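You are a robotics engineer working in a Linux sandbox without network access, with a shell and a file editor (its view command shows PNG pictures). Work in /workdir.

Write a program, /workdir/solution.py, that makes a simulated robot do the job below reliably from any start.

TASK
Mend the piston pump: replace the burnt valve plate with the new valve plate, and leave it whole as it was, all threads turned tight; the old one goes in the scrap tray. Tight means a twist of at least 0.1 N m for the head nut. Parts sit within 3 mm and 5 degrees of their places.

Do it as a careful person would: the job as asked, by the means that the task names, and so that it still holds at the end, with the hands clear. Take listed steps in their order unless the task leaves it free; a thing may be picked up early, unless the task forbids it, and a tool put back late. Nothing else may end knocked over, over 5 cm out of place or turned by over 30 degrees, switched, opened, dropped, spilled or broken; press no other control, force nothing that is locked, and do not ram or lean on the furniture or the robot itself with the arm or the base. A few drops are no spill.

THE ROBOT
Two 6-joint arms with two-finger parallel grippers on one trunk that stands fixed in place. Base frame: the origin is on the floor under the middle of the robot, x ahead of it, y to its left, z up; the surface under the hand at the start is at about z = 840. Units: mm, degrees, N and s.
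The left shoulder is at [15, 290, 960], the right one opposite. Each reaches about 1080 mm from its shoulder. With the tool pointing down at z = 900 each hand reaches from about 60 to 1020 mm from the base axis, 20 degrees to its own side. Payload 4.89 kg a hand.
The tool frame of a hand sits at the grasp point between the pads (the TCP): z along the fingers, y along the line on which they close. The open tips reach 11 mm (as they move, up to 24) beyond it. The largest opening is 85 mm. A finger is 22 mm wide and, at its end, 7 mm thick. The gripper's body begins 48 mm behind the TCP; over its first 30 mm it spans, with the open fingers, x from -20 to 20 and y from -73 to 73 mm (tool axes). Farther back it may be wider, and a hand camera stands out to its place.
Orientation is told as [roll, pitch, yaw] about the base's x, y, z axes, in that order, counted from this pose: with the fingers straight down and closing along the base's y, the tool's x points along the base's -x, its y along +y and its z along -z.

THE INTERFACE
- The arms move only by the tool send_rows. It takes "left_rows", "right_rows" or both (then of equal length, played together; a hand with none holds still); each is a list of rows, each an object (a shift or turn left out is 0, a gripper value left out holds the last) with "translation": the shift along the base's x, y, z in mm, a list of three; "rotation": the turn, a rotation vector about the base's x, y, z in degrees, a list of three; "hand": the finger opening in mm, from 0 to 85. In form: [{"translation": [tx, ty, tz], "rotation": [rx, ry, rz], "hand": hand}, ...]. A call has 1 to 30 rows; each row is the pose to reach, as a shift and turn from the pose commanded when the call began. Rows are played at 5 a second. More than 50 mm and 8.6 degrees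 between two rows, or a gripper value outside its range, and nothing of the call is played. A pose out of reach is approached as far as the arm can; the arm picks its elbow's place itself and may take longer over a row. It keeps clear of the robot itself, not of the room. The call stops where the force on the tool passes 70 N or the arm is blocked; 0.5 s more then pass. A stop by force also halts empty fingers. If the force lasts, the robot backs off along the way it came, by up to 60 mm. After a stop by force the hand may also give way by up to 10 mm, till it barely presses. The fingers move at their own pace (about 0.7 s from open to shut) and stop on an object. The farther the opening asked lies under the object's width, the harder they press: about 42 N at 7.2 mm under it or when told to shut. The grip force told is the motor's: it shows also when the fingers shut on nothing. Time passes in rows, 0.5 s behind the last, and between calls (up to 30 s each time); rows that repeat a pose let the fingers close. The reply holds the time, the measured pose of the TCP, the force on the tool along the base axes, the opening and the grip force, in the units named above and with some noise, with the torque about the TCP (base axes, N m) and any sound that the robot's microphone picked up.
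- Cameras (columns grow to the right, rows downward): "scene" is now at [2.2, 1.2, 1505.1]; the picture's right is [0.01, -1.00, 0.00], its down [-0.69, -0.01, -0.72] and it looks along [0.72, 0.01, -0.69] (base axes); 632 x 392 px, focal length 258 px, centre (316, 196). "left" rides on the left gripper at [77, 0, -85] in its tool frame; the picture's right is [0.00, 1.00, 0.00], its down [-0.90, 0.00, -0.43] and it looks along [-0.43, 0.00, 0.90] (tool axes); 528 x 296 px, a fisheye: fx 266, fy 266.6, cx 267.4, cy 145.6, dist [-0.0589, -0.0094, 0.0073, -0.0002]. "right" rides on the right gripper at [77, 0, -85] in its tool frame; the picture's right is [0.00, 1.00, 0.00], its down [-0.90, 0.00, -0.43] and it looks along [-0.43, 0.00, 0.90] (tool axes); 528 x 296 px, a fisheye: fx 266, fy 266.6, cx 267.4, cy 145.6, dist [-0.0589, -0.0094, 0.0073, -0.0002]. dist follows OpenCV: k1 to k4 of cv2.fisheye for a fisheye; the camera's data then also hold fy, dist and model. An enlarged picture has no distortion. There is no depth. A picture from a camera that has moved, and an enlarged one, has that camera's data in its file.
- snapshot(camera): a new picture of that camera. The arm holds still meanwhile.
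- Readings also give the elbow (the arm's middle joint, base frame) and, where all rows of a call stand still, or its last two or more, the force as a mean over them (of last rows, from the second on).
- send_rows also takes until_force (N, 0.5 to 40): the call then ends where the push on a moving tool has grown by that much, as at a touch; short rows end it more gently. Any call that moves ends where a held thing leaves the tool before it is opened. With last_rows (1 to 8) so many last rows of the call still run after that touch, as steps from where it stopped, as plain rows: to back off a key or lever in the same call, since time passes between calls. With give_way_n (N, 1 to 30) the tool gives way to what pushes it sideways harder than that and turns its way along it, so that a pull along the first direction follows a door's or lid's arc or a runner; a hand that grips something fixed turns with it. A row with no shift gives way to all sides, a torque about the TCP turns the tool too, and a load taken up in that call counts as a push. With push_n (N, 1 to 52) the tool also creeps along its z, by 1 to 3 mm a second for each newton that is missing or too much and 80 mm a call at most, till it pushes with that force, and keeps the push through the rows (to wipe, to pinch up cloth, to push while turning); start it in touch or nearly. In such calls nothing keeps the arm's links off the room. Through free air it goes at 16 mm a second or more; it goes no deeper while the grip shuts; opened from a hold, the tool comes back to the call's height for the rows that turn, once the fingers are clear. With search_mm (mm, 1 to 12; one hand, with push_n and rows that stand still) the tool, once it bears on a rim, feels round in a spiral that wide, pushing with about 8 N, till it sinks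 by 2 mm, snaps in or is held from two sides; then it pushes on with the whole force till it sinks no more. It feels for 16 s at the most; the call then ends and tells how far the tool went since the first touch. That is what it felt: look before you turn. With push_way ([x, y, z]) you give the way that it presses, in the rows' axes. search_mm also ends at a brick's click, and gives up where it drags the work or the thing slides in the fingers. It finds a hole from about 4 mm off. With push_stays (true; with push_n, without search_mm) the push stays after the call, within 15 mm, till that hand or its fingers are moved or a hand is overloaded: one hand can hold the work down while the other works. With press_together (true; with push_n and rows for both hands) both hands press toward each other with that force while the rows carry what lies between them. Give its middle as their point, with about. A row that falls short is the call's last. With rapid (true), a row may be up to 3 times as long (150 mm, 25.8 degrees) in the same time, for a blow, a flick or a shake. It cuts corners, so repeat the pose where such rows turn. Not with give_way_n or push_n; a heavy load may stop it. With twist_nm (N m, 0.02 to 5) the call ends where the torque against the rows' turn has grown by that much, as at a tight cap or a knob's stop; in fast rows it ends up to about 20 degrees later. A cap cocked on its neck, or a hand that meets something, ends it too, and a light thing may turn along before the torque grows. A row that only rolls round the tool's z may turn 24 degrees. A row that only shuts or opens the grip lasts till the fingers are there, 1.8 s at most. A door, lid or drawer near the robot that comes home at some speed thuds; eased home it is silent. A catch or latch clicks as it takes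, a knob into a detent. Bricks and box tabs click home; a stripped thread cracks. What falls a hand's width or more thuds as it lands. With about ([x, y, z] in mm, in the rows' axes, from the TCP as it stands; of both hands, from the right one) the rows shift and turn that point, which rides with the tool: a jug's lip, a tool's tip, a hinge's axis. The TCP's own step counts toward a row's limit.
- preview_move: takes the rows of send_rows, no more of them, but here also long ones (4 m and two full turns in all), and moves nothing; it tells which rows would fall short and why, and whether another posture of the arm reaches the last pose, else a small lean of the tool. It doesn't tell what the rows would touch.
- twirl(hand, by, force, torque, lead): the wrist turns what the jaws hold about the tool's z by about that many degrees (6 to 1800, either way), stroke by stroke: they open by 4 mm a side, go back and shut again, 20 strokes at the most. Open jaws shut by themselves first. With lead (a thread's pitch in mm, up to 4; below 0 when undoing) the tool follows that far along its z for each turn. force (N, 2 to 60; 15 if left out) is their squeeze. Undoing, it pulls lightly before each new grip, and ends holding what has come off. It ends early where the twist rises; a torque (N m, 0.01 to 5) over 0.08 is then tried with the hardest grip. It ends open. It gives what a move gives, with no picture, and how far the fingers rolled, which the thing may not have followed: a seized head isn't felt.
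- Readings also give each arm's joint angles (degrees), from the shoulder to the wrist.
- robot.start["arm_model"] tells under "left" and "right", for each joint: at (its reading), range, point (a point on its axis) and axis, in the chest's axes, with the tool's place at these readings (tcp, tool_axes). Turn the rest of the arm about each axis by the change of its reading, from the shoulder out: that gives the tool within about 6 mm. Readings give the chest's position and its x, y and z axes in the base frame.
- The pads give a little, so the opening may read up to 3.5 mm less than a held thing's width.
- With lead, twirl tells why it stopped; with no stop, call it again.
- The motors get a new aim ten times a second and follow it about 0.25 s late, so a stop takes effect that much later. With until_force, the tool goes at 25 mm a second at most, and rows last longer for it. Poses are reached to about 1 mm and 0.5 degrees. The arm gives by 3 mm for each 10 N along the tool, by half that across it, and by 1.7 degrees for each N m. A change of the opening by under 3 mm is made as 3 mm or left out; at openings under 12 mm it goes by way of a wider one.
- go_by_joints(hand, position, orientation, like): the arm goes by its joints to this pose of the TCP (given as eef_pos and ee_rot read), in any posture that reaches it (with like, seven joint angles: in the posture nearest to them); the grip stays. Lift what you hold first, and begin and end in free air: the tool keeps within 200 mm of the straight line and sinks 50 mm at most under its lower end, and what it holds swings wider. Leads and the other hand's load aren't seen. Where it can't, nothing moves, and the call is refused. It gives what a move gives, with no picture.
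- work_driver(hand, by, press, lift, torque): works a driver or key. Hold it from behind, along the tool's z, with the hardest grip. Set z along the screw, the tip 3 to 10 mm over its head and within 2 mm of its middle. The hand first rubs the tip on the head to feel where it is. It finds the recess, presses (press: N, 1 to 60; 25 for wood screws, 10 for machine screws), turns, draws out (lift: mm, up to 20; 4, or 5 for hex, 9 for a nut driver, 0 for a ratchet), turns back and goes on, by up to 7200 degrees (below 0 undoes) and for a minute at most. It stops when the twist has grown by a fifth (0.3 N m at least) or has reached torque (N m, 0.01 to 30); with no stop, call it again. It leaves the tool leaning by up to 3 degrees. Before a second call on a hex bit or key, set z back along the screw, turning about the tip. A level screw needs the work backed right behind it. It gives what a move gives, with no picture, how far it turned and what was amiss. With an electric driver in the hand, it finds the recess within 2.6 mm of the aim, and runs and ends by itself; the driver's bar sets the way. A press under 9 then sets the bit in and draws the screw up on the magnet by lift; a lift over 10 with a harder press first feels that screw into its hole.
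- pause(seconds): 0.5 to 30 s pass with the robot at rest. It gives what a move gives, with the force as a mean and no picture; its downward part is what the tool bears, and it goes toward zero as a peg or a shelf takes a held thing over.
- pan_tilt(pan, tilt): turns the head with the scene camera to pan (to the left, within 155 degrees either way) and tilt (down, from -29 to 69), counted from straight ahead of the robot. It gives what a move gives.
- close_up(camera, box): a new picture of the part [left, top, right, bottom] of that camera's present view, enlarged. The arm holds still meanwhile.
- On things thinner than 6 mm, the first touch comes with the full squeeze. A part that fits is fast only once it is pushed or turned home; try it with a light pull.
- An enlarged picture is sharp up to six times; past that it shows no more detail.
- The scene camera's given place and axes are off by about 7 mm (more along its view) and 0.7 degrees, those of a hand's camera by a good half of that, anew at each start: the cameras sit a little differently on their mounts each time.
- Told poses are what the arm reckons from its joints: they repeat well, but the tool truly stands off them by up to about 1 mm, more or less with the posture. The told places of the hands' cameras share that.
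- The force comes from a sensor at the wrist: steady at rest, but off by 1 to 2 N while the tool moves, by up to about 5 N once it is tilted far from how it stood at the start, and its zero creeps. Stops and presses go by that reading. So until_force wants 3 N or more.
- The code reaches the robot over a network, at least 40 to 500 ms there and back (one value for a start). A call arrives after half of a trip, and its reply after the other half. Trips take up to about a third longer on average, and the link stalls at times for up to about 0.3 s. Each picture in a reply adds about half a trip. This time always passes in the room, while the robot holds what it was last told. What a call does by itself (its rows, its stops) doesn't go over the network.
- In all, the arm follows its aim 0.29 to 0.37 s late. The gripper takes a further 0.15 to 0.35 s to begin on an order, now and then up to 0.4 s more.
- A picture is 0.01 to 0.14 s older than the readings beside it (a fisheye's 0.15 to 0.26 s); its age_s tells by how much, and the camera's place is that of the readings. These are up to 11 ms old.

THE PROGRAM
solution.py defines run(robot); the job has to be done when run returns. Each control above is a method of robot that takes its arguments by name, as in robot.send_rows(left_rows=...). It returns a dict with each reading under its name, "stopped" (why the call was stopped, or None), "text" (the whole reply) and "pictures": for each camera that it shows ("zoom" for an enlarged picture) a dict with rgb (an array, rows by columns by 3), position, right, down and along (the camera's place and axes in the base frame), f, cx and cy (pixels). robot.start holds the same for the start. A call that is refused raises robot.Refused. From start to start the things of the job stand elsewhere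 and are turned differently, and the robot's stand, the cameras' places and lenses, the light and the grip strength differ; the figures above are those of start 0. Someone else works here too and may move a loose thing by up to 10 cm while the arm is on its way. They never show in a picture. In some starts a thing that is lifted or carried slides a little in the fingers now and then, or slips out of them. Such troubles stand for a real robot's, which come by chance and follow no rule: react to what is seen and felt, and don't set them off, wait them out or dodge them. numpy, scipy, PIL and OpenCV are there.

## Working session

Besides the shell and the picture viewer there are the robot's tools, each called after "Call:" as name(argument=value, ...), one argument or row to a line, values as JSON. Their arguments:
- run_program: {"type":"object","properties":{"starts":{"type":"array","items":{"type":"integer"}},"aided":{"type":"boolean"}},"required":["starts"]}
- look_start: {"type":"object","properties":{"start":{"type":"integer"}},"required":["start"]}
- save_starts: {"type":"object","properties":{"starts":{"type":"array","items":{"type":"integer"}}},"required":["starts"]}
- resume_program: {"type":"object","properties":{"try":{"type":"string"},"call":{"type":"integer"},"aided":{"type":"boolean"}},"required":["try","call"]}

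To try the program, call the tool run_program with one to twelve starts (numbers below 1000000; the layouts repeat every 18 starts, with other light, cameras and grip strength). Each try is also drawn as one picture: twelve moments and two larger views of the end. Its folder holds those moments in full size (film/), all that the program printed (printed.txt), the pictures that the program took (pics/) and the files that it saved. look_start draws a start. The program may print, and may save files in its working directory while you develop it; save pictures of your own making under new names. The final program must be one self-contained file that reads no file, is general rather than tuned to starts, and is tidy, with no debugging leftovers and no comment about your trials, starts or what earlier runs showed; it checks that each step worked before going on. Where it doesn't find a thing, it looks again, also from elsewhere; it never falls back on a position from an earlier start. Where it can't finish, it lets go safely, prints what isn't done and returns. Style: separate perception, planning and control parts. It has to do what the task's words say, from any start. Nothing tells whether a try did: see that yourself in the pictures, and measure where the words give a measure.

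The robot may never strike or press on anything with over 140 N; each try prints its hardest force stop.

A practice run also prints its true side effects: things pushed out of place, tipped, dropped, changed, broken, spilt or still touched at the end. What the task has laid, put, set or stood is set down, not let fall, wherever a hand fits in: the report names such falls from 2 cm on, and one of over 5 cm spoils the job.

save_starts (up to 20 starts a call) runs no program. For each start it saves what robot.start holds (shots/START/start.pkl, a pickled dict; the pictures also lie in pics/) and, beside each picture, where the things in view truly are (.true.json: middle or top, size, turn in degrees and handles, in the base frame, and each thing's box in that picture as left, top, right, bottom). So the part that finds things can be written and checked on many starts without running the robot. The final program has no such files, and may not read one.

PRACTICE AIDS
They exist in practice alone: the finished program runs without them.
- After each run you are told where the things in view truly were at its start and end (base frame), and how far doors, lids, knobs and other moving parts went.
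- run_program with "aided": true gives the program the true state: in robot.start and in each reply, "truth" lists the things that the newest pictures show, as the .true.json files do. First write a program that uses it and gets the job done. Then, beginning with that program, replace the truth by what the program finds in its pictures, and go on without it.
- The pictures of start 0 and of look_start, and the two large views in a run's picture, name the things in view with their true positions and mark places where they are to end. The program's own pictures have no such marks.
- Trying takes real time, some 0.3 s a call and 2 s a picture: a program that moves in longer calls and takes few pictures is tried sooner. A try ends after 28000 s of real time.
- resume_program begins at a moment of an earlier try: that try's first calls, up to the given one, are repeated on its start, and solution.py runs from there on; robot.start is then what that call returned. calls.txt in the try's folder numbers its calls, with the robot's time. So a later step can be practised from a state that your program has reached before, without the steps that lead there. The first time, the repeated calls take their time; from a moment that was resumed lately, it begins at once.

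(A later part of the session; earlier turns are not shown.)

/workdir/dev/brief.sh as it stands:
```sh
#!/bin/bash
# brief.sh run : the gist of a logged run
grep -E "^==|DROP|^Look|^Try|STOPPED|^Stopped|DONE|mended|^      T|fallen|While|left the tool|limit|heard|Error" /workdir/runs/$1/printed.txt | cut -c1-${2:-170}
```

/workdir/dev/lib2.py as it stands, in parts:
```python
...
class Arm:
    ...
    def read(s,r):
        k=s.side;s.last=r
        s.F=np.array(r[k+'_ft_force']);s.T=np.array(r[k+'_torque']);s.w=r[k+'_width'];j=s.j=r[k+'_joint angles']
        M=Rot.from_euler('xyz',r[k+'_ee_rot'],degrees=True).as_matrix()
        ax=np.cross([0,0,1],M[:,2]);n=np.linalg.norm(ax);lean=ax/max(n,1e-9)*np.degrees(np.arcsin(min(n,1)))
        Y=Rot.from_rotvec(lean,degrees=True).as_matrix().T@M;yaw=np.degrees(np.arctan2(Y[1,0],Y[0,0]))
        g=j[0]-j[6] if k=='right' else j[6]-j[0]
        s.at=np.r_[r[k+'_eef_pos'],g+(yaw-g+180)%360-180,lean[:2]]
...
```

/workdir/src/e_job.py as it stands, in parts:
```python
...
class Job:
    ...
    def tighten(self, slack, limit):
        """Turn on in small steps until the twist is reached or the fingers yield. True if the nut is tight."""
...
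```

Call:
run_program(
  starts=[13,4],
  aided=true,
)

```text
start 13: the program ran to its end; ended at 1090 s after 364 calls; force stops 0; side effects: none; picture: runs/029_start13/film.png
truly, at the start (base frame, mm): valve plate middle [989.0, 527.0, 857.0], turned -106.0 degrees; pad head middle [795.0, 230.0, 1000.0], turned -135.0 degrees; head nut middle [799.0, 186.0, 1015.0], turned -135.0 degrees; head nut middle [839.0, 226.0, 1015.0], turned -135.0 degrees; head nut middle [799.0, 274.0, 1015.0], turned -135.0 degrees; head nut middle [752.0, 226.0, 1015.0], turned -135.0 degrees; burnt valve plate middle [795.0, 230.0, 983.0], turned -135.0 degrees; scrap top [613.0, 154.0, 846.0], turned -135.0 degrees; vice jaw middle [459.0, -92.0, 910.0], slid to 0.0 (shut 0.0, open 80.0); vice screw bar middle [407.0, -145.0, 886.0], turned to 0.0 degrees (shut 0.0, open 200.0); scrap tray middle [613.0, 154.0, 856.0], turned -135.0 degrees
truly, at the end (base frame, mm): valve plate middle [796.0, 230.0, 983.0], turned -135.0 degrees; pad head middle [796.0, 229.0, 1000.0], turned -135.0 degrees; head nut middle [799.0, 186.0, 1015.0], turned 69.0 degrees; head nut middle [839.0, 226.0, 1015.0], turned 75.0 degrees; head nut middle [799.0, 274.0, 1015.0], turned 80.0 degrees; head nut middle [752.0, 226.0, 1015.0], turned 80.0 degrees; burnt valve plate middle [612.0, 152.0, 861.0], turned 175.0 degrees; scrap top [613.0, 154.0, 846.0], turned -135.0 degrees
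truly, parts that move: vice jaw slides from 0 (shut) to 80 (open) mm: 0 at the start, 0 to 0 on the way, 0 at the end; vice screw bar turns from 0 (shut) to 200 (open) degrees: 0 at the start, 0 to 0 on the way, 0 at the end; spare ring pliers grip turns from 0 (shut) to 9 (open) degrees: -0 at the start, -0 to -0 on the way, -0 at the end
, [796.0, 230.0, 983.0], -135.0, 0, [968.0, 999.0]]
      T ['oil baffle', [796.0, 230.0, 992.0], -135.0, 0, [987.0, 998.0]]
      T ['pad head', [796.0, 229.0, 1000.0], -135.0, 0, [972.0, 1028.0]]
      T ['head nut', [799.0, 186.0, 1015.0], 69.0, 0, [1006.0, 1024.0]]
      T ['head nut', [839.0, 226.0, 1015.0], 75.0, 0, [1006.0, 1024.0]]
      T ['head nut', [799.0, 274.0, 1015.0], 80.0, 0, [1006.0, 1024.0]]
      T ['head nut', [752.0, 226.0, 1015.0], 80.0, 0, [1006.0, 1024.0]]
      T ['burnt valve plate', [612.0, 152.0, 861.0], 175.0, 0, [846.0, 877.0]]
      T ['scrap tray', [613.0, 154.0, 856.0], -135.0, 0, [842.0, 870.0]]
== inspect the work
357 1078.2 l move<travel<go 10 [773.9, 314.9, 1076.9] [-0.4, -0.1, -44.6] F [0.3, -0.2, 1.3] Tz 0.02 w 19.1 0   real 1363
358 snapshot snapshot<look_at_tray<inspect {'camera': 'left'} real 1364
    find_tray [[610.9, 152.28], 130] -> [[610.65, 155.03], 45.0, True] 0.0s
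359 1081.2 l move<travel<go 10 [600.6, 156.9, 1078.4] [0.0, -0.3, -12.5] F [-0.6, 0.0, 1.9] Tz 0.01 w 85.1 0   real 1366
360 snapshot snapshot<search<inspect {'camera': 'left'} real 1367
361 close_up close_up<measure<search {'camera': 'left', 'box': [204, 39, 324, 159]} real 1368
    measure_disc [[608.15, 151.03, 849.6, 0.0, 0.0, 0.0], 14] -> [609.12, 152.19, 845.81, 355.38, -0.09, 1.09] 0.1s
    measure_fallen [[608.15, 151.03, 841.6, 0.0, 0.0, 0.0], 14] -> [609.12, 152.19, 845.81, 355.38, -0.09, 1.09] 0.6s
362 1085.1 l move<travel<go 9 [820.2, 227.8, 1088.6] [-0.1, 0.0, -4.4] F [-0.6, 0.4, 0.7] Tz 0.01 w 85.1 0   real 1371
363 close_up close_up<head_view<inspect {'camera': 'left', 'box': [168, 1, 368, 201]} real 1372
    measure_disc [[795.15, 230.03, 971.6, 0.0, 0.0, 0.0], 18] -> [795.67, 230.71, 971.6, 45.29, 0.0, 0.0] 0.0s
      T ['valve plate', [796.0, 230.0, 983.0], -135.0, 0, [968.0, 999.0]]
      T ['pad head', [796.0, 229.0, 1000.0], -135.0, 0, [972.0, 1028.0]]
      T ['head nut', [799.0, 186.0, 1015.0], 69.0, 0, [1006.0, 1024.0]]
      T ['head nut', [839.0, 226.0, 1015.0], 75.0, 0, [1006.0, 1024.0]]
      T ['head nut', [799.0, 274.0, 1015.0], 80.0, 0, [1006.0, 1024.0]]
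      T ['head nut', [752.0, 226.0, 1015.0], 80.0, 0, [1006.0, 1024.0]]
      T ['burnt valve plate', [612.0, 152.0, 861.0], 175.0, 0, [846.0, 877.0]]
      T ['scrap tray', [613.0, 154.0, 856.0], -135.0, 0, [842.0, 870.0]]
The pump is mended.
364 1090.3 l move<travel<rest 21 [359.9, 479.4, 1289.9] [-0.2, -0.1, 37.3] F [-0.1, 0.4, -0.1] Tz 0.02 w 85.1 0   real 1375

start 4: the program ran to its end; ended at 1116 s after 338 calls; force stops 0; side effects: none; picture: runs/029_start4/film.png
truly, at the start (base frame, mm): valve plate middle [908.0, -38.0, 857.0], turned 76.0 degrees; pad head middle [725.0, -100.0, 1000.0], turned 180.0 degrees; head nut middle [697.0, -134.0, 1015.0], turned -180.0 degrees; head nut middle [753.0, -134.0, 1015.0], turned -180.0 degrees; head nut middle [759.0, -72.0, 1015.0], turned -180.0 degrees; head nut middle [691.0, -72.0, 1015.0], turned -180.0 degrees; burnt valve plate middle [725.0, -100.0, 983.0], turned -180.0 degrees; scrap top [542.0, -25.0, 846.0], turned 180.0 degrees; vice jaw middle [260.0, -90.0, 910.0], slid to 0.0 (shut 0.0, open 80.0)
truly, at the end (base frame, mm): valve plate middle [725.0, -100.0, 983.0], turned 180.0 degrees; pad head middle [725.0, -99.0, 1000.0], turned 180.0 degrees; head nut middle [697.0, -134.0, 1015.0], turned 84.0 degrees; head nut middle [753.0, -134.0, 1015.0], turned 33.0 degrees; head nut middle [759.0, -72.0, 1015.0], turned 99.0 degrees; head nut middle [691.0, -72.0, 1015.0], turned 102.0 degrees; burnt valve plate middle [538.0, -26.0, 861.0], turned -165.0 degrees; scrap top [542.0, -24.0, 846.0], turned 180.0 degrees
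truly, parts that move: vice jaw slides from 0 (shut) to 80 (open) mm: 0 at the start, 0 to 0 on the way, 0 at the end; spare ring pliers grip turns from 0 (shut) to 9 (open) degrees: -0 at the start, -0 to -0 on the way, -0 at the end; left carton flap turns from 0 (shut) to 190 (open) degrees: 100 at the start, 100 to 100 on the way, 100 at the end; vice screw bar turns from 0 (shut) to 200 (open) degrees: 0 at the start, 0 to 0 on the way, 0 at the end
25.0, -100.0, 983.0], 180.0, 0, [968.0, 999.0]]
      T ['oil baffle', [725.0, -100.0, 992.0], -180.0, 0, [987.0, 998.0]]
      T ['pad head', [725.0, -99.0, 1000.0], 180.0, 0, [972.0, 1028.0]]
      T ['head nut', [697.0, -134.0, 1015.0], 84.0, 0, [1006.0, 1024.0]]
      T ['head nut', [753.0, -134.0, 1015.0], 33.0, 0, [1006.0, 1024.0]]
      T ['head nut', [759.0, -72.0, 1015.0], 99.0, 0, [1006.0, 1024.0]]
      T ['head nut', [691.0, -72.0, 1015.0], 102.0, 0, [1006.0, 1024.0]]
      T ['burnt valve plate', [538.0, -26.0, 861.0], -165.0, 0, [846.0, 877.0]]
      T ['scrap tray', [542.0, -24.0, 856.0], 180.0, 0, [842.0, 870.0]]
== inspect the work
331 1102.9 r move<travel<go 8 [767.7, -26.2, 1076.0] [0.1, 0.0, 90.5] F [0.0, 0.3, 1.1] Tz -0.02 w 19.6 0   real 1409
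332 snapshot snapshot<look_at_tray<inspect {'camera': 'right'} real 1409
    find_tray [[537.83, -25.95], 130] -> [[542.83, -23.95], 90.0, True] 0.0s
333 1106.2 r move<travel<go 11 [533.7, -28.3, 1077.4] [0.0, -0.2, 26.8] F [-0.3, -0.3, 0.9] Tz -0.04 w 85.2 0   real 1412
334 snapshot snapshot<search<inspect {'camera': 'right'} real 1412
335 close_up close_up<measure<search {'camera': 'right', 'box': [203, 34, 332, 163]} real 1413
    measure_disc [[532.83, -27.95, 854.0, 0.0, 0.0, 0.0], 14] -> [536.57, -26.53, 845.32, 15.13, -0.24, 0.82] 0.1s
    measure_fallen [[532.83, -27.95, 854.0, 0.0, 0.0, 0.0], 14] -> [536.57, -26.53, 845.32, 15.13, -0.24, 0.82] 0.6s
336 1110.5 r move<travel<go 9 [749.1, -93.0, 1087.3] [0.1, 0.0, 15.3] F [-1.2, 0.1, 1.1] Tz -0.03 w 85.2 0   real 1416
337 close_up close_up<head_view<inspect {'camera': 'right', 'box': [163, 7, 366, 210]} real 1417
    measure_disc [[725.19, -99.54, 971.0, 0.0, 0.0, 0.0], 18] -> [725.49, -98.95, 971.0, -2.67, 0.0, 0.0] 0.0s
      T ['valve plate', [725.0, -100.0, 983.0], 180.0, 0, [968.0, 999.0]]
      T ['pad head', [725.0, -99.0, 1000.0], 180.0, 0, [972.0, 1028.0]]
      T ['head nut', [697.0, -134.0, 1015.0], 84.0, 0, [1006.0, 1024.0]]
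      T ['head nut', [753.0, -134.0, 1015.0], 33.0, 0, [1006.0, 1024.0]]
      T ['head nut', [759.0, -72.0, 1015.0], 99.0, 0, [1006.0, 1024.0]]
      T ['head nut', [691.0, -72.0, 1015.0], 102.0, 0, [1006.0, 1024.0]]
      T ['burnt valve plate', [538.0, -26.0, 861.0], -165.0, 0, [846.0, 877.0]]
      T ['scrap tray', [542.0, -24.0, 856.0], 180.0, 0, [842.0, 870.0]]
The pump is mended.
338 1116.3 r move<travel<rest 23 [359.7, -479.3, 1290.2] [0.2, 0.0, -37.3] F [0.3, 0.6, 0.7] Tz -0.04 w 85.2 0   real 1421
```

```bash
cd /workdir; for r in 029_start13 029_start4; do echo "#### $r"; dev/brief.sh $r | grep -v "> None" | grep -v "^      T" | grep -v "^==" | head -20; done
```

```text
#### 029_start13
    measure_fallen [[985.15, 523.53, 841.6, 0.0, 0.0, 0.0], 14] -> [987.15, 526.64, 840.11, 74.43, 0.03, 0.85] 0.7s
168 571.2 l move<lift<pick 11 [865.2, 429.9, 970.3] [0.3, -0.1, -4.2] F [-0.1, 0.3, 1.3] Tz -0.04 w 0.0 33 stopped in row 4 (left hand): the held thing left the tool; the
Looking for the head: stopped in row 4 (left hand): the held thing left the tool; the commanded pose is now the measured one.
    measure_fallen [[861.2, 428.9, 841.6, 0.0, 0.0, 0.0], 14] -> [861.79, 429.46, 840.68, 85.78, -0.05, 0.19] 0.6s
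    measure_fallen [[608.15, 151.03, 841.6, 0.0, 0.0, 0.0], 14] -> [609.12, 152.19, 845.81, 355.38, -0.09, 1.09] 0.6s
The pump is mended.
#### 029_start4
    measure_fallen [[904.69, -40.04, 841.0, 0.0, 0.0, 0.0], 14] -> [906.65, -38.88, 839.39, 255.79, -0.2, 0.65] 0.6s
    measure_fallen [[532.83, -27.95, 854.0, 0.0, 0.0, 0.0], 14] -> [536.57, -26.53, 845.32, 15.13, -0.24, 0.82] 0.6s
The pump is mended.
```

View /workdir/runs/029_start13/film.png

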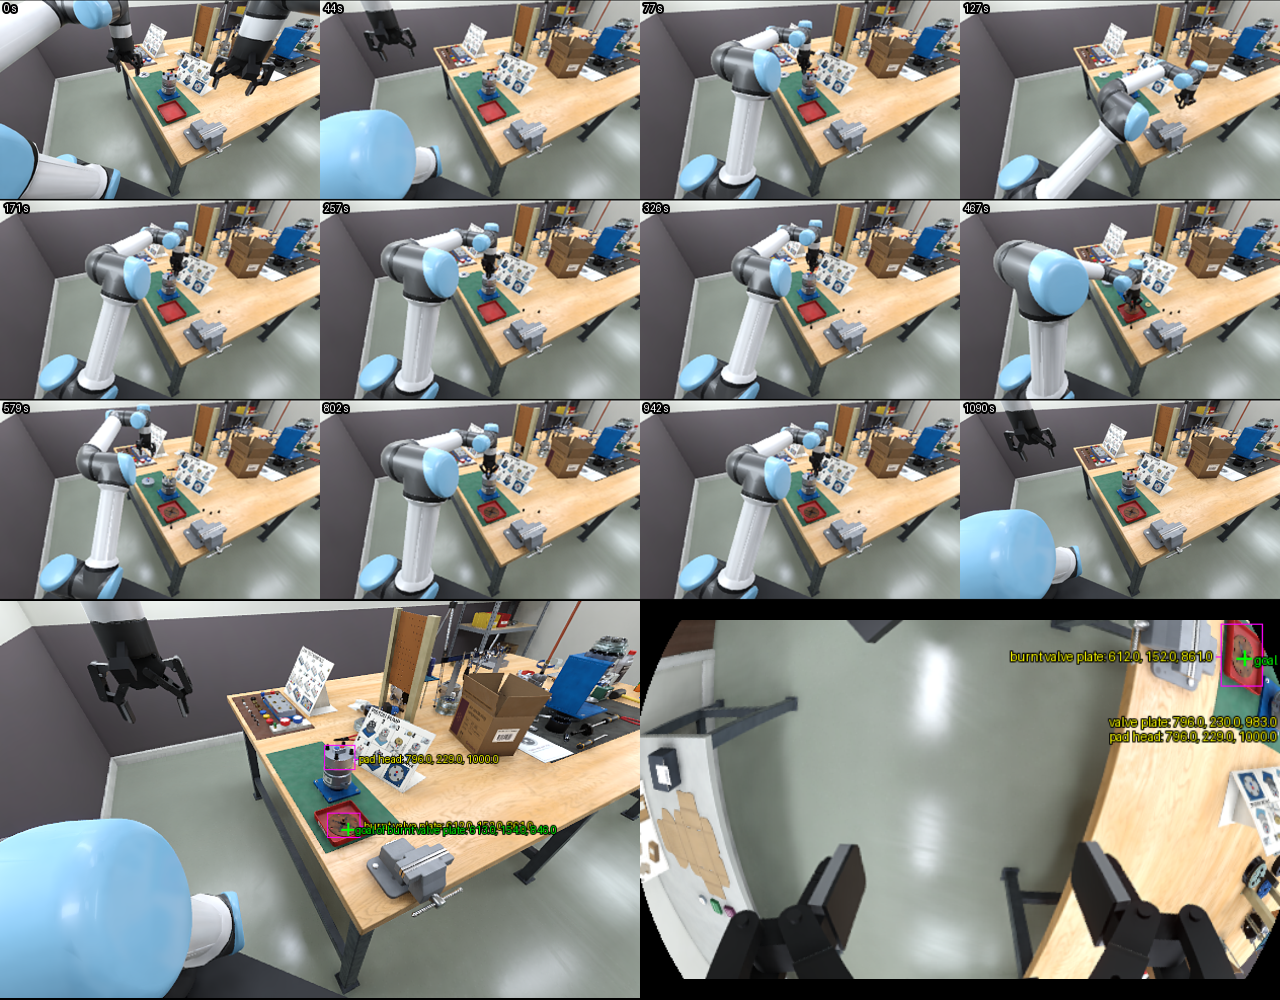

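```bash
cd /workdir && cat > dev/sum.py <<'E'
import sys,re
for r in sys.argv[1:]:
    L=open('/workdir/runs/%s/printed.txt'%r).read().split('\n')
    print('####',r)
    step='';tw=[];cur=[]
    for i,l in enumerate(L):
        if l.startswith('=='): step=l
        if re.match(r'(Look|Try|Stopped|The pump|While|Traceback)',l): print('  ',step[3:],'|',l[:110],'| t,pos',re.sub(r' F \[.*','',L[i-1])[:110])
        if "heard" in l: print('   heard',step,l[:60],l[l.index("heard"):][:40])
        m=re.match(r'\d+ \S+ \w tighten.* Tz (\S+) w (\S+)',l)
        if m: cur.append(float(m.group(1)))
        elif cur and re.match(r'\d+ ',l): tw.append(cur);cur=[]
    print('   twists',[(len(c),max(c),c[-1]) for c in tw])
    n={}
    for l in L:
        m=re.match(r'\d+ (?:\S+ [lr]|close_up|snapshot) (\S+)',l)
        if m:
            k=m.group(1)
            for key in ('feel<fit','feel<start_thread','snapshot<search','snapshot<look_at_tray','fingers<clasp','feel<lay','close_up<head_view'):
                if k.startswith(key): n[key]=n.get(key,0)+1
    print('  ',n)
E
python3 dev/sum.py 029_start13 029_start4; grep -n "left the tool" -B8 runs/029_start13/printed.txt | head -14 | cut -c1-170
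```

```text
#### 029_start13
   fit the head | Looking for the head: stopped in row 4 (left hand): the held thing left the tool; the commanded pose is now th | t,pos 168 571.2 l move<lift<pick 11 [865.2, 429.9, 970.3] [0.3, -0.1, -4.2]
   inspect the work | The pump is mended. | t,pos       T ['scrap tray', [613.0, 154.0, 856.0], -135.0, 0, [842.0, 870.0]]
   twists [(5, 0.24, 0.24), (3, 0.18, 0.18), (5, 0.01, -0.01), (5, 0.21, 0.21), (5, 0.0, 0.0), (5, 0.04, 0.01), (4, 0.2, 0.2)]
   {'close_up<head_view': 8, 'snapshot<search': 3, 'fingers<clasp': 16, 'feel<lay': 8, 'snapshot<look_at_tray': 4, 'feel<fit': 6, 'feel<start_thread': 4}
#### 029_start4
   inspect the work | The pump is mended. | t,pos       T ['scrap tray', [542.0, -24.0, 856.0], 180.0, 0, [842.0, 870.0]]
   twists [(7, 0.14, 0.14), (5, 0.17, 0.17), (3, 0.17, 0.13), (4, 0.16, 0.16)]
   {'close_up<head_view': 9, 'snapshot<search': 2, 'fingers<clasp': 15, 'feel<lay': 8, 'snapshot<look_at_tray': 4, 'feel<fit': 6, 'feel<start_thread': 4}
291-== fit the head
292-162 561.8 l move<travel<go 14 [864.8, 430.2, 1104.8] [-0.3, 0.0, -4.3] F [-0.4, 0.1, 0.7] Tz -0.01 w 84.9 0   real 660
293-163 563.5 l move<pick<take 4 [865.7, 430.4, 970.9] [-0.2, 0.0, -4.2] F [-0.5, 0.2, 0.5] Tz 0.01 w 84.9 0   real 661
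294-164 close_up close_up<measure<pick {'camera': 'left', 'box': [175, 30, 361, 216]} real 662
295-    measure_disc [[865.15, 430.03, 841.6, 85.68, 0.0, 0.0], 14] -> [865.07, 429.61, 841.6, 85.86, 0.0, 0.0] 0.0s
296-165 567.3 l feel<reach_down<pick 14 [865.4, 430.0, 902.4] [0.2, 0.2, -4.2] F [0.1, 0.2, 1.0] Tz 0.0 w 42.1 0   real 664
297-166 568.7 l fingers<clasp<pick 1 [865.3, 430.1, 902.4] [0.1, 0.2, -4.1] F [0.7, -0.3, 1.4] Tz 0.06 w 26.0 40   real 666
298-167 570.1 l move<lift<pick 3 [865.4, 430.1, 926.6] [0.2, 0.2, -4.2] F [0.0, 0.9, -4.5] Tz -0.02 w 26.0 41   real 667
299:168 571.2 l move<lift<pick 11 [865.2, 429.9, 970.3] [0.3, -0.1, -4.2] F [-0.1, 0.3, 1.3] Tz -0.04 w 0.0 33 stopped in row 4 (left hand): the held thing left the tool;
300:Looking for the head: stopped in row 4 (left hand): the held thing left the tool; the commanded pose is now the measured one.
```

Call:
run_program(
  starts=[21,28,23,24],
  aided=true,
)

```text
start 21: the program ran to its end; ended at 1191 s after 377 calls; force stops 0; side effects: none; picture: runs/030_start21/film.png
truly, at the start (base frame, mm): valve plate middle [941.0, -49.0, 857.0], turned 92.0 degrees; pad head middle [725.0, -100.0, 1000.0], turned 180.0 degrees; head nut middle [697.0, -134.0, 1015.0], turned 180.0 degrees; head nut middle [753.0, -134.0, 1015.0], turned 180.0 degrees; head nut middle [759.0, -72.0, 1015.0], turned 180.0 degrees; head nut middle [691.0, -72.0, 1015.0], turned 180.0 degrees; burnt valve plate middle [725.0, -100.0, 983.0], turned 180.0 degrees; scrap top [542.0, -25.0, 846.0], turned 180.0 degrees; vice jaw middle [260.0, -90.0, 910.0], slid to 0.0 (shut 0.0, open 80.0)
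truly, at the end (base frame, mm): valve plate middle [726.0, -100.0, 983.0], turned 180.0 degrees; pad head middle [725.0, -100.0, 1000.0], turned 180.0 degrees; head nut middle [697.0, -134.0, 1015.0], turned -154.0 degrees; head nut middle [753.0, -134.0, 1015.0], turned 30.0 degrees; head nut middle [759.0, -72.0, 1015.0], turned 91.0 degrees; head nut middle [691.0, -72.0, 1015.0], turned 39.0 degrees; burnt valve plate middle [539.0, -24.0, 861.0], turned -165.0 degrees; scrap top [542.0, -25.0, 846.0], turned 180.0 degrees
truly, parts that move: vice jaw slides from 0 (shut) to 80 (open) mm: 0 at the start, 0 to 0 on the way, 0 at the end; spare ring pliers grip turns from 0 (shut) to 9 (open) degrees: -0 at the start, -0 to -0 on the way, -0 at the end; vice screw bar turns from 0 (shut) to 200 (open) degrees: 0 at the start, 0 to 0 on the way, 0 at the end; left carton flap turns from 0 (shut) to 190 (open) degrees: 100 at the start, 100 to 100 on the way, 100 at the end
.0, 90.8] F [0.9, 0.8, 1.0] Tz -0.01 w 19.3 0   real 1449
      T ['valve plate', [726.0, -100.0, 983.0], 180.0, 0, [968.0, 999.0]]
      T ['pad head', [725.0, -100.0, 1000.0], 180.0, 0, [972.0, 1028.0]]
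      T ['head nut', [697.0, -134.0, 1015.0], -154.0, 0, [1006.0, 1024.0]]
      T ['head nut', [753.0, -134.0, 1015.0], 30.0, 0, [1006.0, 1024.0]]
      T ['head nut', [759.0, -72.0, 1015.0], 91.0, 0, [1006.0, 1024.0]]
      T ['head nut', [691.0, -72.0, 1015.0], 39.0, 0, [1006.0, 1024.0]]
      T ['burnt valve plate', [539.0, -24.0, 861.0], -165.0, 0, [846.0, 877.0]]
      T ['scrap tray', [542.0, -25.0, 856.0], 180.0, 0, [842.0, 870.0]]
== inspect the work
370 1177.3 r move<travel<go 5 [768.3, -25.0, 1075.8] [0.0, 0.0, 90.3] F [0.7, 0.5, 1.0] Tz -0.01 w 19.3 0   real 1451
371 snapshot snapshot<look_at_tray<inspect {'camera': 'right'} real 1451
    find_tray [[538.67, -24.32], 130] -> [[542.17, -25.32], 90.0, True] 0.0s
372 1180.9 r move<travel<go 11 [533.2, -29.9, 1078.2] [0.0, 0.0, 27.2] F [1.0, 0.3, 1.2] Tz 0.0 w 85.1 0   real 1454
373 snapshot snapshot<search<inspect {'camera': 'right'} real 1455
374 close_up close_up<measure<search {'camera': 'right', 'box': [207, 31, 332, 156]} real 1456
    measure_disc [[536.67, -24.82, 849.0, 0.0, 0.0, 0.0], 14] -> [537.1, -24.54, 844.47, 15.0, -0.28, 0.69] 0.0s
    measure_fallen [[536.67, -24.82, 841.0, 0.0, 0.0, 0.0], 14] -> [537.1, -24.54, 844.47, 15.0, -0.28, 0.69] 0.5s
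375 1185.2 r move<travel<go 9 [749.5, -92.6, 1088.4] [0.1, 0.2, 15.8] F [0.5, 0.5, 0.9] Tz 0.0 w 85.1 0   real 1459
376 close_up close_up<head_view<inspect {'camera': 'right', 'box': [164, 0, 371, 207]} real 1460
    measure_disc [[724.8, -99.71, 971.0, 0.0, 0.0, 0.0], 18] -> [724.49, -99.53, 971.0, -1.71, 0.0, 0.0] 0.0s
      T ['valve plate', [726.0, -100.0, 983.0], 180.0, 0, [968.0, 999.0]]
      T ['pad head', [725.0, -100.0, 1000.0], 180.0, 0, [972.0, 1028.0]]
      T ['head nut', [697.0, -134.0, 1015.0], -154.0, 0, [1006.0, 1024.0]]
      T ['head nut', [753.0, -134.0, 1015.0], 30.0, 0, [1006.0, 1024.0]]
      T ['head nut', [759.0, -72.0, 1015.0], 91.0, 0, [1006.0, 1024.0]]
      T ['head nut', [691.0, -72.0, 1015.0], 39.0, 0, [1006.0, 1024.0]]
      T ['burnt valve plate', [539.0, -24.0, 861.0], -165.0, 0, [846.0, 877.0]]
      T ['scrap tray', [542.0, -25.0, 856.0], 180.0, 0, [842.0, 870.0]]
The pump is mended.
377 1191.1 r move<travel<rest 23 [360.1, -479.7, 1289.7] [0.1, -0.1, -37.1] F [0.9, 1.1, 0.9] Tz 0.0 w 85.1 0   real 1465

start 28: the program ran to its end; ended at 503 s after 133 calls; force stops 0; side effects: none; picture: runs/030_start28/film.png
truly, at the start (base frame, mm): valve plate middle [885.0, 11.0, 857.0], turned -58.0 degrees; pad head middle [725.0, 0.0, 1000.0], turned 180.0 degrees; head nut middle [697.0, -34.0, 1015.0], turned -180.0 degrees; head nut middle [753.0, -34.0, 1015.0], turned -180.0 degrees; head nut middle [759.0, 28.0, 1015.0], turned -180.0 degrees; head nut middle [691.0, 28.0, 1015.0], turned -180.0 degrees; burnt valve plate middle [725.0, 0.0, 983.0], turned -180.0 degrees; scrap top [542.0, 75.0, 846.0], turned 180.0 degrees; vice jaw middle [260.0, 10.0, 910.0], slid to 0.0 (shut 0.0, open 80.0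); scrap tray middle [542.0, 75.0, 856.0], turned 180.0 degrees; vice screw bar middle [185.0, 10.0, 886.0], turned to 0.0 degrees (shut 0.0, open 200.0)
truly, at the end (base frame, mm): valve plate middle [885.0, 11.0, 857.0], turned -59.0 degrees; oil baffle middle [575.0, -55.0, 847.0], turned 157.0 degrees; pad head middle [411.0, -170.0, 868.0], turned -112.0 degrees; head nut middle [361.0, -280.0, 849.0], turned -82.0 degrees; head nut middle [485.0, -265.0, 849.0], turned -82.0 degrees; head nut middle [396.0, -346.0, 849.0], turned -142.0 degrees; head nut middle [426.0, -290.0, 849.0], turned -83.0 degrees; burnt valve plate middle [540.0, 76.0, 861.0], turned 158.0 degrees; scrap top [542.0, 75.0, 846.0], turned 180.0 degrees; left carton flap middle [613.0, -775.0, 1081.0], turned to 100.0 degrees (shut 0.0, open 190.0)
truly, parts that move: vice jaw slides from 0 (shut) to 80 (open) mm: 0 at the start, 0 to 0 on the way, 0 at the end; vice screw bar turns from 0 (shut) to 200 (open) degrees: 0 at the start, 0 to 0 on the way, 0 at the end; left carton flap turns from 0 (shut) to 190 (open) degrees: 100 at the start, 100 to 100 on the way, 100 at the end; spare ring pliers grip turns from 0 (shut) to 9 (open) degrees: -0 at the start, -0 to -0 on the way, -0 at the end
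.3] Tz 0.01 w 16.8 27 TOUCH  real 565
124 481.2 l release<lay<lay_in_tray 4 [540.6, 76.1, 914.1] [-0.1, 0.0, -22.4] F [-0.1, 0.2, -0.4] Tz -0.01 w 38.4 0   real 567
125 483.5 l move<lay<lay_in_tray 7 [540.8, 76.2, 1076.1] [-0.1, 0.0, -22.4] F [0.5, 0.0, -0.8] Tz -0.01 w 38.4 0   real 569
      T ['valve plate', [885.0, 11.0, 857.0], -58.0, 0, [842.0, 873.0]]
      T ['oil baffle', [575.0, -55.0, 847.0], 157.0, 0, [842.0, 853.0]]
      T ['pad head', [411.0, -170.0, 868.0], -112.0, 0, [840.0, 896.0]]
      T ['head nut', [361.0, -280.0, 849.0], -82.0, 0, [840.0, 858.0]]
      T ['head nut', [485.0, -265.0, 849.0], -82.0, 0, [840.0, 858.0]]
      T ['head nut', [396.0, -346.0, 849.0], -142.0, 0, [840.0, 858.0]]
      T ['head nut', [426.0, -290.0, 849.0], -83.0, 0, [840.0, 858.0]]
      T ['burnt valve plate', [540.0, 76.0, 861.0], 158.0, 0, [846.0, 877.0]]
      T ['scrap tray', [542.0, 75.0, 856.0], 180.0, 0, [842.0, 870.0]]
== fetch the new valve plate
126 487.1 l move<travel<go 13 [865.5, 20.2, 1077.5] [0.3, -14.8, -58.6] F [0.6, 0.3, -0.2] Tz 0.0 w 85.2 0   real 571
127 488.8 l move<pick<carry 4 [880.4, 16.2, 944.0] [0.2, -14.8, -58.6] F [1.1, 0.4, 0.1] Tz 0.0 w 85.2 0   real 573
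128 close_up close_up<measure<pick {'camera': 'left', 'box': [158, 0, 372, 214]} real 573
    measure_disc [[883.46, 10.38, 841.3, 121.6, 0.0, 0.0], 14] -> [884.9, 10.93, 841.3, 121.65, 0.0, 0.0] 0.1s
129 492.9 l feel<reach_down<pick 15 [881.7, 16.1, 875.3] [0.3, -14.8, -58.6] F [1.0, 0.5, 0.3] Tz 0.0 w 50.4 0   real 576
130 494.7 l fingers<clasp<pick 1 [881.6, 16.2, 875.3] [0.3, -14.8, -58.6] F [0.8, 0.5, 0.9] Tz 0.04 w 16.8 28   real 578
131 496.3 l move<lift<pick 3 [881.8, 15.9, 901.0] [0.3, -14.8, -58.6] F [0.7, -0.2, -0.8] Tz -0.01 w 0.0 22 stopped in row 3 (left hand): the held thing left the tool; the commanded pose is now the measured one  real 580
Looking for the new valve plate: stopped in row 3 (left hand): the held thing left the tool; the commanded pose is now the measured one.
132 498.3 l move<back_out<find_again 6 [853.0, 25.8, 1098.6] [0.3, -14.8, -58.6] F [0.9, -0.1, -0.7] Tz -0.01 w 0.0 22   real 582
Stopped: the new valve plate not found. Not done: fetch the new valve plate; fit the new valve plate; fit the oil baffle; fit the head; screw on the head nut; screw on the head nut; screw on the head nut; screw on the head nut; inspect the work.
133 503.4 l move<travel<rest 21 [359.3, 479.6, 1289.4] [-0.5, -0.1, 37.3] F [0.7, -0.1, 0.1] Tz 0.0 w 0.0 23   real 586

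start 23: the program ran to its end; ended at 1109 s after 359 calls; force stops 0; side effects: none; picture: runs/030_start23/film.png
truly, at the start (base frame, mm): valve plate middle [903.0, -63.0, 857.0], turned -22.0 degrees; pad head middle [725.0, -100.0, 1000.0], turned 180.0 degrees; head nut middle [697.0, -134.0, 1015.0], turned -180.0 degrees; head nut middle [753.0, -134.0, 1015.0], turned -180.0 degrees; head nut middle [759.0, -72.0, 1015.0], turned -180.0 degrees; head nut middle [691.0, -72.0, 1015.0], turned -180.0 degrees; burnt valve plate middle [725.0, -100.0, 983.0], turned -180.0 degrees; scrap top [542.0, -25.0, 846.0], turned 180.0 degrees; vice jaw middle [260.0, -90.0, 910.0], slid to 0.0 (shut 0.0, open 80.0); piston pump leaflet middle [767.0, -301.0, 947.0], turned -179.0 degrees
truly, at the end (base frame, mm): valve plate middle [725.0, -100.0, 983.0], turned 180.0 degrees; pad head middle [725.0, -100.0, 1000.0], turned 180.0 degrees; head nut middle [697.0, -134.0, 1015.0], turned 32.0 degrees; head nut middle [753.0, -134.0, 1015.0], turned 33.0 degrees; head nut middle [759.0, -72.0, 1015.0], turned 31.0 degrees; head nut middle [691.0, -72.0, 1015.0], turned 39.0 degrees; burnt valve plate middle [542.0, -20.0, 861.0], turned -165.0 degrees; scrap top [541.0, -20.0, 846.0], turned -179.0 degrees
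truly, parts that move: vice jaw slides from 0 (shut) to 80 (open) mm: 0 at the start, 0 to 0 on the way, 0 at the end; spare ring pliers grip turns from 0 (shut) to 9 (open) degrees: -0 at the start, -0 to -0 on the way, -0 at the end; vice screw bar turns from 0 (shut) to 200 (open) degrees: 0 at the start, 0 to 0 on the way, 0 at the end
-100.0, 983.0], 180.0, 0, [968.0, 999.0]]
      T ['oil baffle', [725.0, -100.0, 992.0], -180.0, 0, [987.0, 998.0]]
      T ['pad head', [725.0, -100.0, 1000.0], 180.0, 0, [972.0, 1028.0]]
      T ['head nut', [697.0, -134.0, 1015.0], 32.0, 0, [1006.0, 1024.0]]
      T ['head nut', [753.0, -134.0, 1015.0], 33.0, 0, [1006.0, 1024.0]]
      T ['head nut', [759.0, -72.0, 1015.0], 31.0, 0, [1006.0, 1024.0]]
      T ['head nut', [691.0, -72.0, 1015.0], 39.0, 0, [1006.0, 1024.0]]
      T ['burnt valve plate', [542.0, -20.0, 861.0], -165.0, 0, [846.0, 877.0]]
      T ['scrap tray', [541.0, -20.0, 856.0], -179.0, 0, [842.0, 870.0]]
== inspect the work
352 1096.2 r move<travel<go 8 [771.4, -21.6, 1075.9] [-0.1, -0.1, 90.2] F [-0.6, -0.2, 0.7] Tz 0.01 w 18.4 0   real 1370
353 snapshot snapshot<look_at_tray<inspect {'camera': 'right'} real 1370
    find_tray [[541.97, -20.37], 130] -> [[540.97, -19.87], 90.0, True] 0.0s
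354 1099.3 r move<travel<go 11 [531.6, -24.5, 1078.6] [0.0, -0.3, 27.5] F [-0.2, -0.2, 0.5] Tz -0.02 w 85.2 0   real 1372
355 snapshot snapshot<search<inspect {'camera': 'right'} real 1373
356 close_up close_up<measure<search {'camera': 'right', 'box': [203, 32, 329, 158]} real 1374
    measure_disc [[538.47, -22.37, 849.5, 0.0, 0.0, 0.0], 14] -> [539.63, -21.06, 845.44, 15.22, -0.35, 0.98] 0.1s
    measure_fallen [[538.47, -22.37, 841.5, 0.0, 0.0, 0.0], 14] -> [539.63, -21.06, 845.44, 15.22, -0.35, 0.98] 0.6s
357 1103.1 r move<travel<go 9 [749.6, -93.4, 1088.8] [0.2, 0.0, 15.8] F [-0.5, 0.3, 0.6] Tz -0.01 w 85.2 0   real 1377
358 close_up close_up<head_view<inspect {'camera': 'right', 'box': [161, 0, 373, 212]} real 1378
    measure_disc [[724.97, -99.87, 971.5, 0.0, 0.0, 0.0], 18] -> [725.37, -99.46, 971.5, -1.25, 0.0, 0.0] 0.0s
      T ['valve plate', [725.0, -100.0, 983.0], 180.0, 0, [968.0, 999.0]]
      T ['pad head', [725.0, -100.0, 1000.0], 180.0, 0, [972.0, 1028.0]]
      T ['head nut', [697.0, -134.0, 1015.0], 32.0, 0, [1006.0, 1024.0]]
      T ['head nut', [753.0, -134.0, 1015.0], 33.0, 0, [1006.0, 1024.0]]
      T ['head nut', [759.0, -72.0, 1015.0], 31.0, 0, [1006.0, 1024.0]]
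      T ['head nut', [691.0, -72.0, 1015.0], 39.0, 0, [1006.0, 1024.0]]
      T ['burnt valve plate', [542.0, -20.0, 861.0], -165.0, 0, [846.0, 877.0]]
      T ['scrap tray', [541.0, -20.0, 856.0], -179.0, 0, [842.0, 870.0]]
The pump is mended.
359 1108.5 r move<travel<rest 23 [360.0, -480.0, 1289.6] [0.2, 0.2, -37.3] F [-0.2, 0.2, 0.7] Tz -0.01 w 85.2 0   real 1381

start 24: the program ran to its end; ended at 1071 s after 344 calls; force stops 0; side effects: none; picture: runs/030_start24/film.png
truly, at the start (base frame, mm): valve plate middle [911.0, -34.0, 857.0], turned -131.0 degrees; pad head middle [725.0, -100.0, 1000.0], turned 180.0 degrees; head nut middle [697.0, -134.0, 1015.0], turned -180.0 degrees; head nut middle [753.0, -134.0, 1015.0], turned -180.0 degrees; head nut middle [759.0, -72.0, 1015.0], turned -180.0 degrees; head nut middle [691.0, -72.0, 1015.0], turned -180.0 degrees; burnt valve plate middle [725.0, -100.0, 983.0], turned -180.0 degrees; scrap top [542.0, -25.0, 846.0], turned 180.0 degrees; piston pump leaflet middle [726.0, -353.0, 947.0], turned 179.0 degrees; vice jaw middle [260.0, -90.0, 910.0], slid to 0.0 (shut 0.0, open 80.0)
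truly, at the end (base frame, mm): valve plate middle [725.0, -100.0, 983.0], turned 180.0 degrees; pad head middle [725.0, -100.0, 1000.0], turned 179.0 degrees; head nut middle [697.0, -134.0, 1015.0], turned 91.0 degrees; head nut middle [753.0, -134.0, 1015.0], turned 36.0 degrees; head nut middle [759.0, -72.0, 1015.0], turned 36.0 degrees; head nut middle [691.0, -72.0, 1015.0], turned 39.0 degrees; burnt valve plate middle [545.0, -25.0, 861.0], turned -164.0 degrees; scrap top [542.0, -25.0, 846.0], turned -180.0 degrees
truly, parts that move: vice jaw slides from 0 (shut) to 80 (open) mm: 0 at the start, 0 to 0 on the way, 0 at the end; spare ring pliers grip turns from 0 (shut) to 9 (open) degrees: -0 at the start, -0 to -0 on the way, -0 at the end; vice screw bar turns from 0 (shut) to 200 (open) degrees: 0 at the start, 0 to 0 on the way, 0 at the end; left carton flap turns from 0 (shut) to 190 (open) degrees: 100 at the start, 100 to 100 on the way, 100 at the end
5.0, -100.0, 983.0], 180.0, 0, [968.0, 999.0]]
      T ['oil baffle', [725.0, -100.0, 992.0], 180.0, 0, [987.0, 998.0]]
      T ['pad head', [725.0, -100.0, 1000.0], 179.0, 0, [972.0, 1028.0]]
      T ['head nut', [697.0, -134.0, 1015.0], 91.0, 0, [1006.0, 1024.0]]
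      T ['head nut', [753.0, -134.0, 1015.0], 36.0, 0, [1006.0, 1024.0]]
      T ['head nut', [759.0, -72.0, 1015.0], 36.0, 0, [1006.0, 1024.0]]
      T ['head nut', [691.0, -72.0, 1015.0], 39.0, 0, [1006.0, 1024.0]]
      T ['burnt valve plate', [545.0, -25.0, 861.0], -164.0, 0, [846.0, 877.0]]
      T ['scrap tray', [542.0, -25.0, 856.0], -180.0, 0, [842.0, 870.0]]
== inspect the work
337 1058.1 r move<travel<go 10 [775.0, -27.4, 1076.9] [0.1, 0.3, 89.6] F [-0.2, 1.1, 0.1] Tz 0.05 w 19.2 0   real 1322
338 snapshot snapshot<look_at_tray<inspect {'camera': 'right'} real 1322
    find_tray [[544.86, -24.92], 130] -> [[542.36, -22.92], -0.0, True] 0.0s
339 1061.3 r move<travel<go 12 [533.3, -27.4, 1078.4] [-0.2, -0.2, 27.2] F [0.5, 1.0, -0.2] Tz 0.04 w 85.2 0   real 1325
340 snapshot snapshot<search<inspect {'camera': 'right'} real 1325
341 close_up close_up<measure<search {'camera': 'right', 'box': [205, 35, 327, 157]} real 1326
    measure_disc [[541.36, -26.92, 849.5, 0.0, 0.0, 0.0], 14] -> [542.68, -25.83, 845.43, 15.26, -0.45, 0.95] 0.1s
    measure_fallen [[541.36, -26.92, 841.5, 0.0, 0.0, 0.0], 14] -> [542.68, -25.83, 845.43, 15.26, -0.45, 0.95] 0.6s
342 1065.2 r move<travel<go 9 [748.8, -93.2, 1088.7] [-0.1, 0.1, 15.6] F [-0.3, 0.9, 0.3] Tz 0.04 w 85.2 0   real 1329
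343 close_up close_up<head_view<inspect {'camera': 'right', 'box': [170, 0, 368, 198]} real 1330
    measure_disc [[724.86, -99.92, 971.5, 0.0, 0.0, 0.0], 18] -> [724.79, -99.98, 971.5, -1.84, 0.0, 0.0] 0.0s
      T ['valve plate', [725.0, -100.0, 983.0], 180.0, 0, [968.0, 999.0]]
      T ['pad head', [725.0, -100.0, 1000.0], 179.0, 0, [972.0, 1028.0]]
      T ['head nut', [697.0, -134.0, 1015.0], 91.0, 0, [1006.0, 1024.0]]
      T ['head nut', [753.0, -134.0, 1015.0], 36.0, 0, [1006.0, 1024.0]]
      T ['head nut', [759.0, -72.0, 1015.0], 36.0, 0, [1006.0, 1024.0]]
      T ['head nut', [691.0, -72.0, 1015.0], 39.0, 0, [1006.0, 1024.0]]
      T ['burnt valve plate', [545.0, -25.0, 861.0], -164.0, 0, [846.0, 877.0]]
      T ['scrap tray', [542.0, -25.0, 856.0], -180.0, 0, [842.0, 870.0]]
The pump is mended.
344 1070.7 r move<travel<rest 23 [359.9, -479.7, 1289.8] [0.3, -0.1, -37.1] F [0.2, 0.3, 0.0] Tz 0.04 w 85.2 0   real 1334
```

```bash
cd /workdir && python3 dev/sum.py 030_start21 030_start28 030_start23 030_start24 | cut -c1-260; grep -h "left the tool" -B3 runs/030_start2[134]/printed.txt | grep -v "^Look" | cut -c1-150
```

```text
#### 030_start21
   heard == screw on the head nut 281 932.0 r move<travel<go 30 [617.1, -231.6, 1075.7] [0.1,  heard': 'thud'} real 1100
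   screw on the head nut | Looking for the head nut: stopped in row 17 (right hand): the held thing left the tool; the commanded pose is  | t,pos 281 932.0 r move<travel<go 30 [617.1, -231.6, 1075.7] [0.1, -0.2, 84.2]
   inspect the work | The pump is mended. | t,pos       T ['scrap tray', [542.0, -25.0, 856.0], 180.0, 0, [842.0, 870.0]]
   twists [(5, 0.22, 0.22), (5, 0.04, 0.03), (6, 0.19, 0.19), (5, 0.02, 0.01), (6, 0.26, 0.26), (5, 0.27, 0.27)]
   {'close_up<head_view': 9, 'snapshot<search': 4, 'fingers<clasp': 18, 'feel<lay': 8, 'snapshot<look_at_tray': 4, 'feel<fit': 6, 'feel<start_thread': 4}
#### 030_start28
   fetch the new valve plate | Looking for the new valve plate: stopped in row 3 (left hand): the held thing left the tool; the commanded pos | t,pos 131 496.3 l move<lift<pick 3 [881.8, 15.9, 901.0] [0.3, -14.8, -58.6]
   fetch the new valve plate | Stopped: the new valve plate not found. Not done: fetch the new valve plate; fit the new valve plate; fit the  | t,pos 132 498.3 l move<back_out<find_again 6 [853.0, 25.8, 1098.6] [0.3, -14.8, -58.6]
   twists []
   {'close_up<head_view': 8, 'snapshot<search': 1, 'fingers<clasp': 8, 'feel<lay': 7, 'snapshot<look_at_tray': 1}
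#### 030_start23
   heard == fetch the new valve plate 133 516.0 l move<lift<pick 8 [870.2, -40.0, 1078.1] [0.2, -3 heard': 'thud'} real 625
   fetch the new valve plate | Looking for the new valve plate: stopped in row 8 (left hand): the held thing left the tool; the commanded pos | t,pos 133 516.0 l move<lift<pick 8 [870.2, -40.0, 1078.1] [0.2, -32.6, -82.3]
   heard == fetch the new valve plate 145 543.0 r move<lift<pick 8 [855.9, -58.7, 1062.3] [-0.2, 1 heard': 'thud'} real 654
   fetch the new valve plate | Looking for the new valve plate: stopped in row 8 (right hand): the held thing left the tool; the commanded po | t,pos 145 543.0 r move<lift<pick 8 [855.9, -58.7, 1062.3] [-0.2, 10.2, 158.2]
   inspect the work | The pump is mended. | t,pos       T ['scrap tray', [541.0, -20.0, 856.0], -179.0, 0, [842.0, 870.0]]
   twists [(5, 0.2, 0.2), (6, 0.19, 0.19), (3, 0.18, 0.18), (8, 0.24, 0.24)]
   {'close_up<head_view': 9, 'snapshot<search': 4, 'fingers<clasp': 17, 'feel<lay': 8, 'snapshot<look_at_tray': 2, 'feel<fit': 6, 'feel<start_thread': 4}
#### 030_start24
   inspect the work | The pump is mended. | t,pos       T ['scrap tray', [542.0, -25.0, 856.0], -180.0, 0, [842.0, 870.0]]
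   twists [(4, 0.25, 0.25), (5, 0.21, 0.21), (4, 0.24, 0.24), (5, 0.06, 0.06), (5, 0.07, 0.06), (4, 0.23, 0.23)]
   {'close_up<head_view': 9, 'snapshot<search': 2, 'fingers<clasp': 15, 'feel<lay': 8, 'snapshot<look_at_tray': 2, 'feel<fit': 6, 'feel<start_thread': 4}
278 921.6 r fingers<clasp<pick 1 [414.5, -479.9, 871.8] [0.0, -0.1, -44.8] F [0.5, 0.5, 1.7] Tz 0.0 w 12.9 42   real 1088
279 923.1 r move<lift<pick 3 [414.7, -479.8, 897.2] [0.0, 0.0, -44.8] F [0.5, 0.8, 0.7] Tz -0.02 w 12.9 41   real 1089
280 927.8 r move<lift<pick 19 [617.1, -231.7, 1076.1] [0.0, 0.0, -44.8] F [0.6, 1.0, 0.9] Tz 0.0 w 12.9 42   real 1095
281 932.0 r move<travel<go 30 [617.1, -231.6, 1075.7] [0.1, -0.2, 84.2] F [0.4, 0.9, 0.6] Tz -0.01 w 0.0 34 stopped in row 17 (right hand): the held t
--
130 510.8 l feel<reach_down<pick 15 [900.7, -47.7, 876.0] [0.0, -32.6, -82.5] F [-0.7, -3.6, 0.8] Tz 0.02 w 50.4 0   real 619
131 512.3 l fingers<clasp<pick 1 [900.7, -47.6, 875.5] [0.1, -32.6, -82.3] F [0.1, -2.6, 0.1] Tz 0.0 w 16.8 30   real 621
132 513.7 l move<lift<pick 3 [900.8, -48.0, 900.7] [0.1, -32.5, -82.3] F [-0.3, -2.6, -3.3] Tz -0.04 w 16.8 30   real 622
133 516.0 l move<lift<pick 8 [870.2, -40.0, 1078.1] [0.2, -32.6, -82.3] F [-0.4, -2.7, -0.4] Tz -0.03 w 0.0 24 stopped in row 8 (left hand): the held 
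--
142 537.8 r feel<reach_down<pick 15 [872.7, -54.9, 875.8] [-0.2, 10.2, 158.2] F [0.5, -0.3, 1.1] Tz -0.02 w 50.0 0   real 648
143 539.4 r fingers<clasp<pick 1 [872.7, -55.0, 875.6] [-0.1, 10.2, 158.2] F [-0.3, -0.4, 1.9] Tz -0.01 w 16.8 30   real 650
144 540.7 r move<lift<pick 3 [872.7, -55.3, 899.9] [-0.1, 10.1, 158.2] F [0.1, -0.2, -2.2] Tz 0.0 w 16.8 30   real 651
145 543.0 r move<lift<pick 8 [855.9, -58.7, 1062.3] [-0.2, 10.2, 158.2] F [0.3, -0.4, 0.8] Tz -0.02 w 0.0 17 stopped in row 8 (right hand): the held t
```

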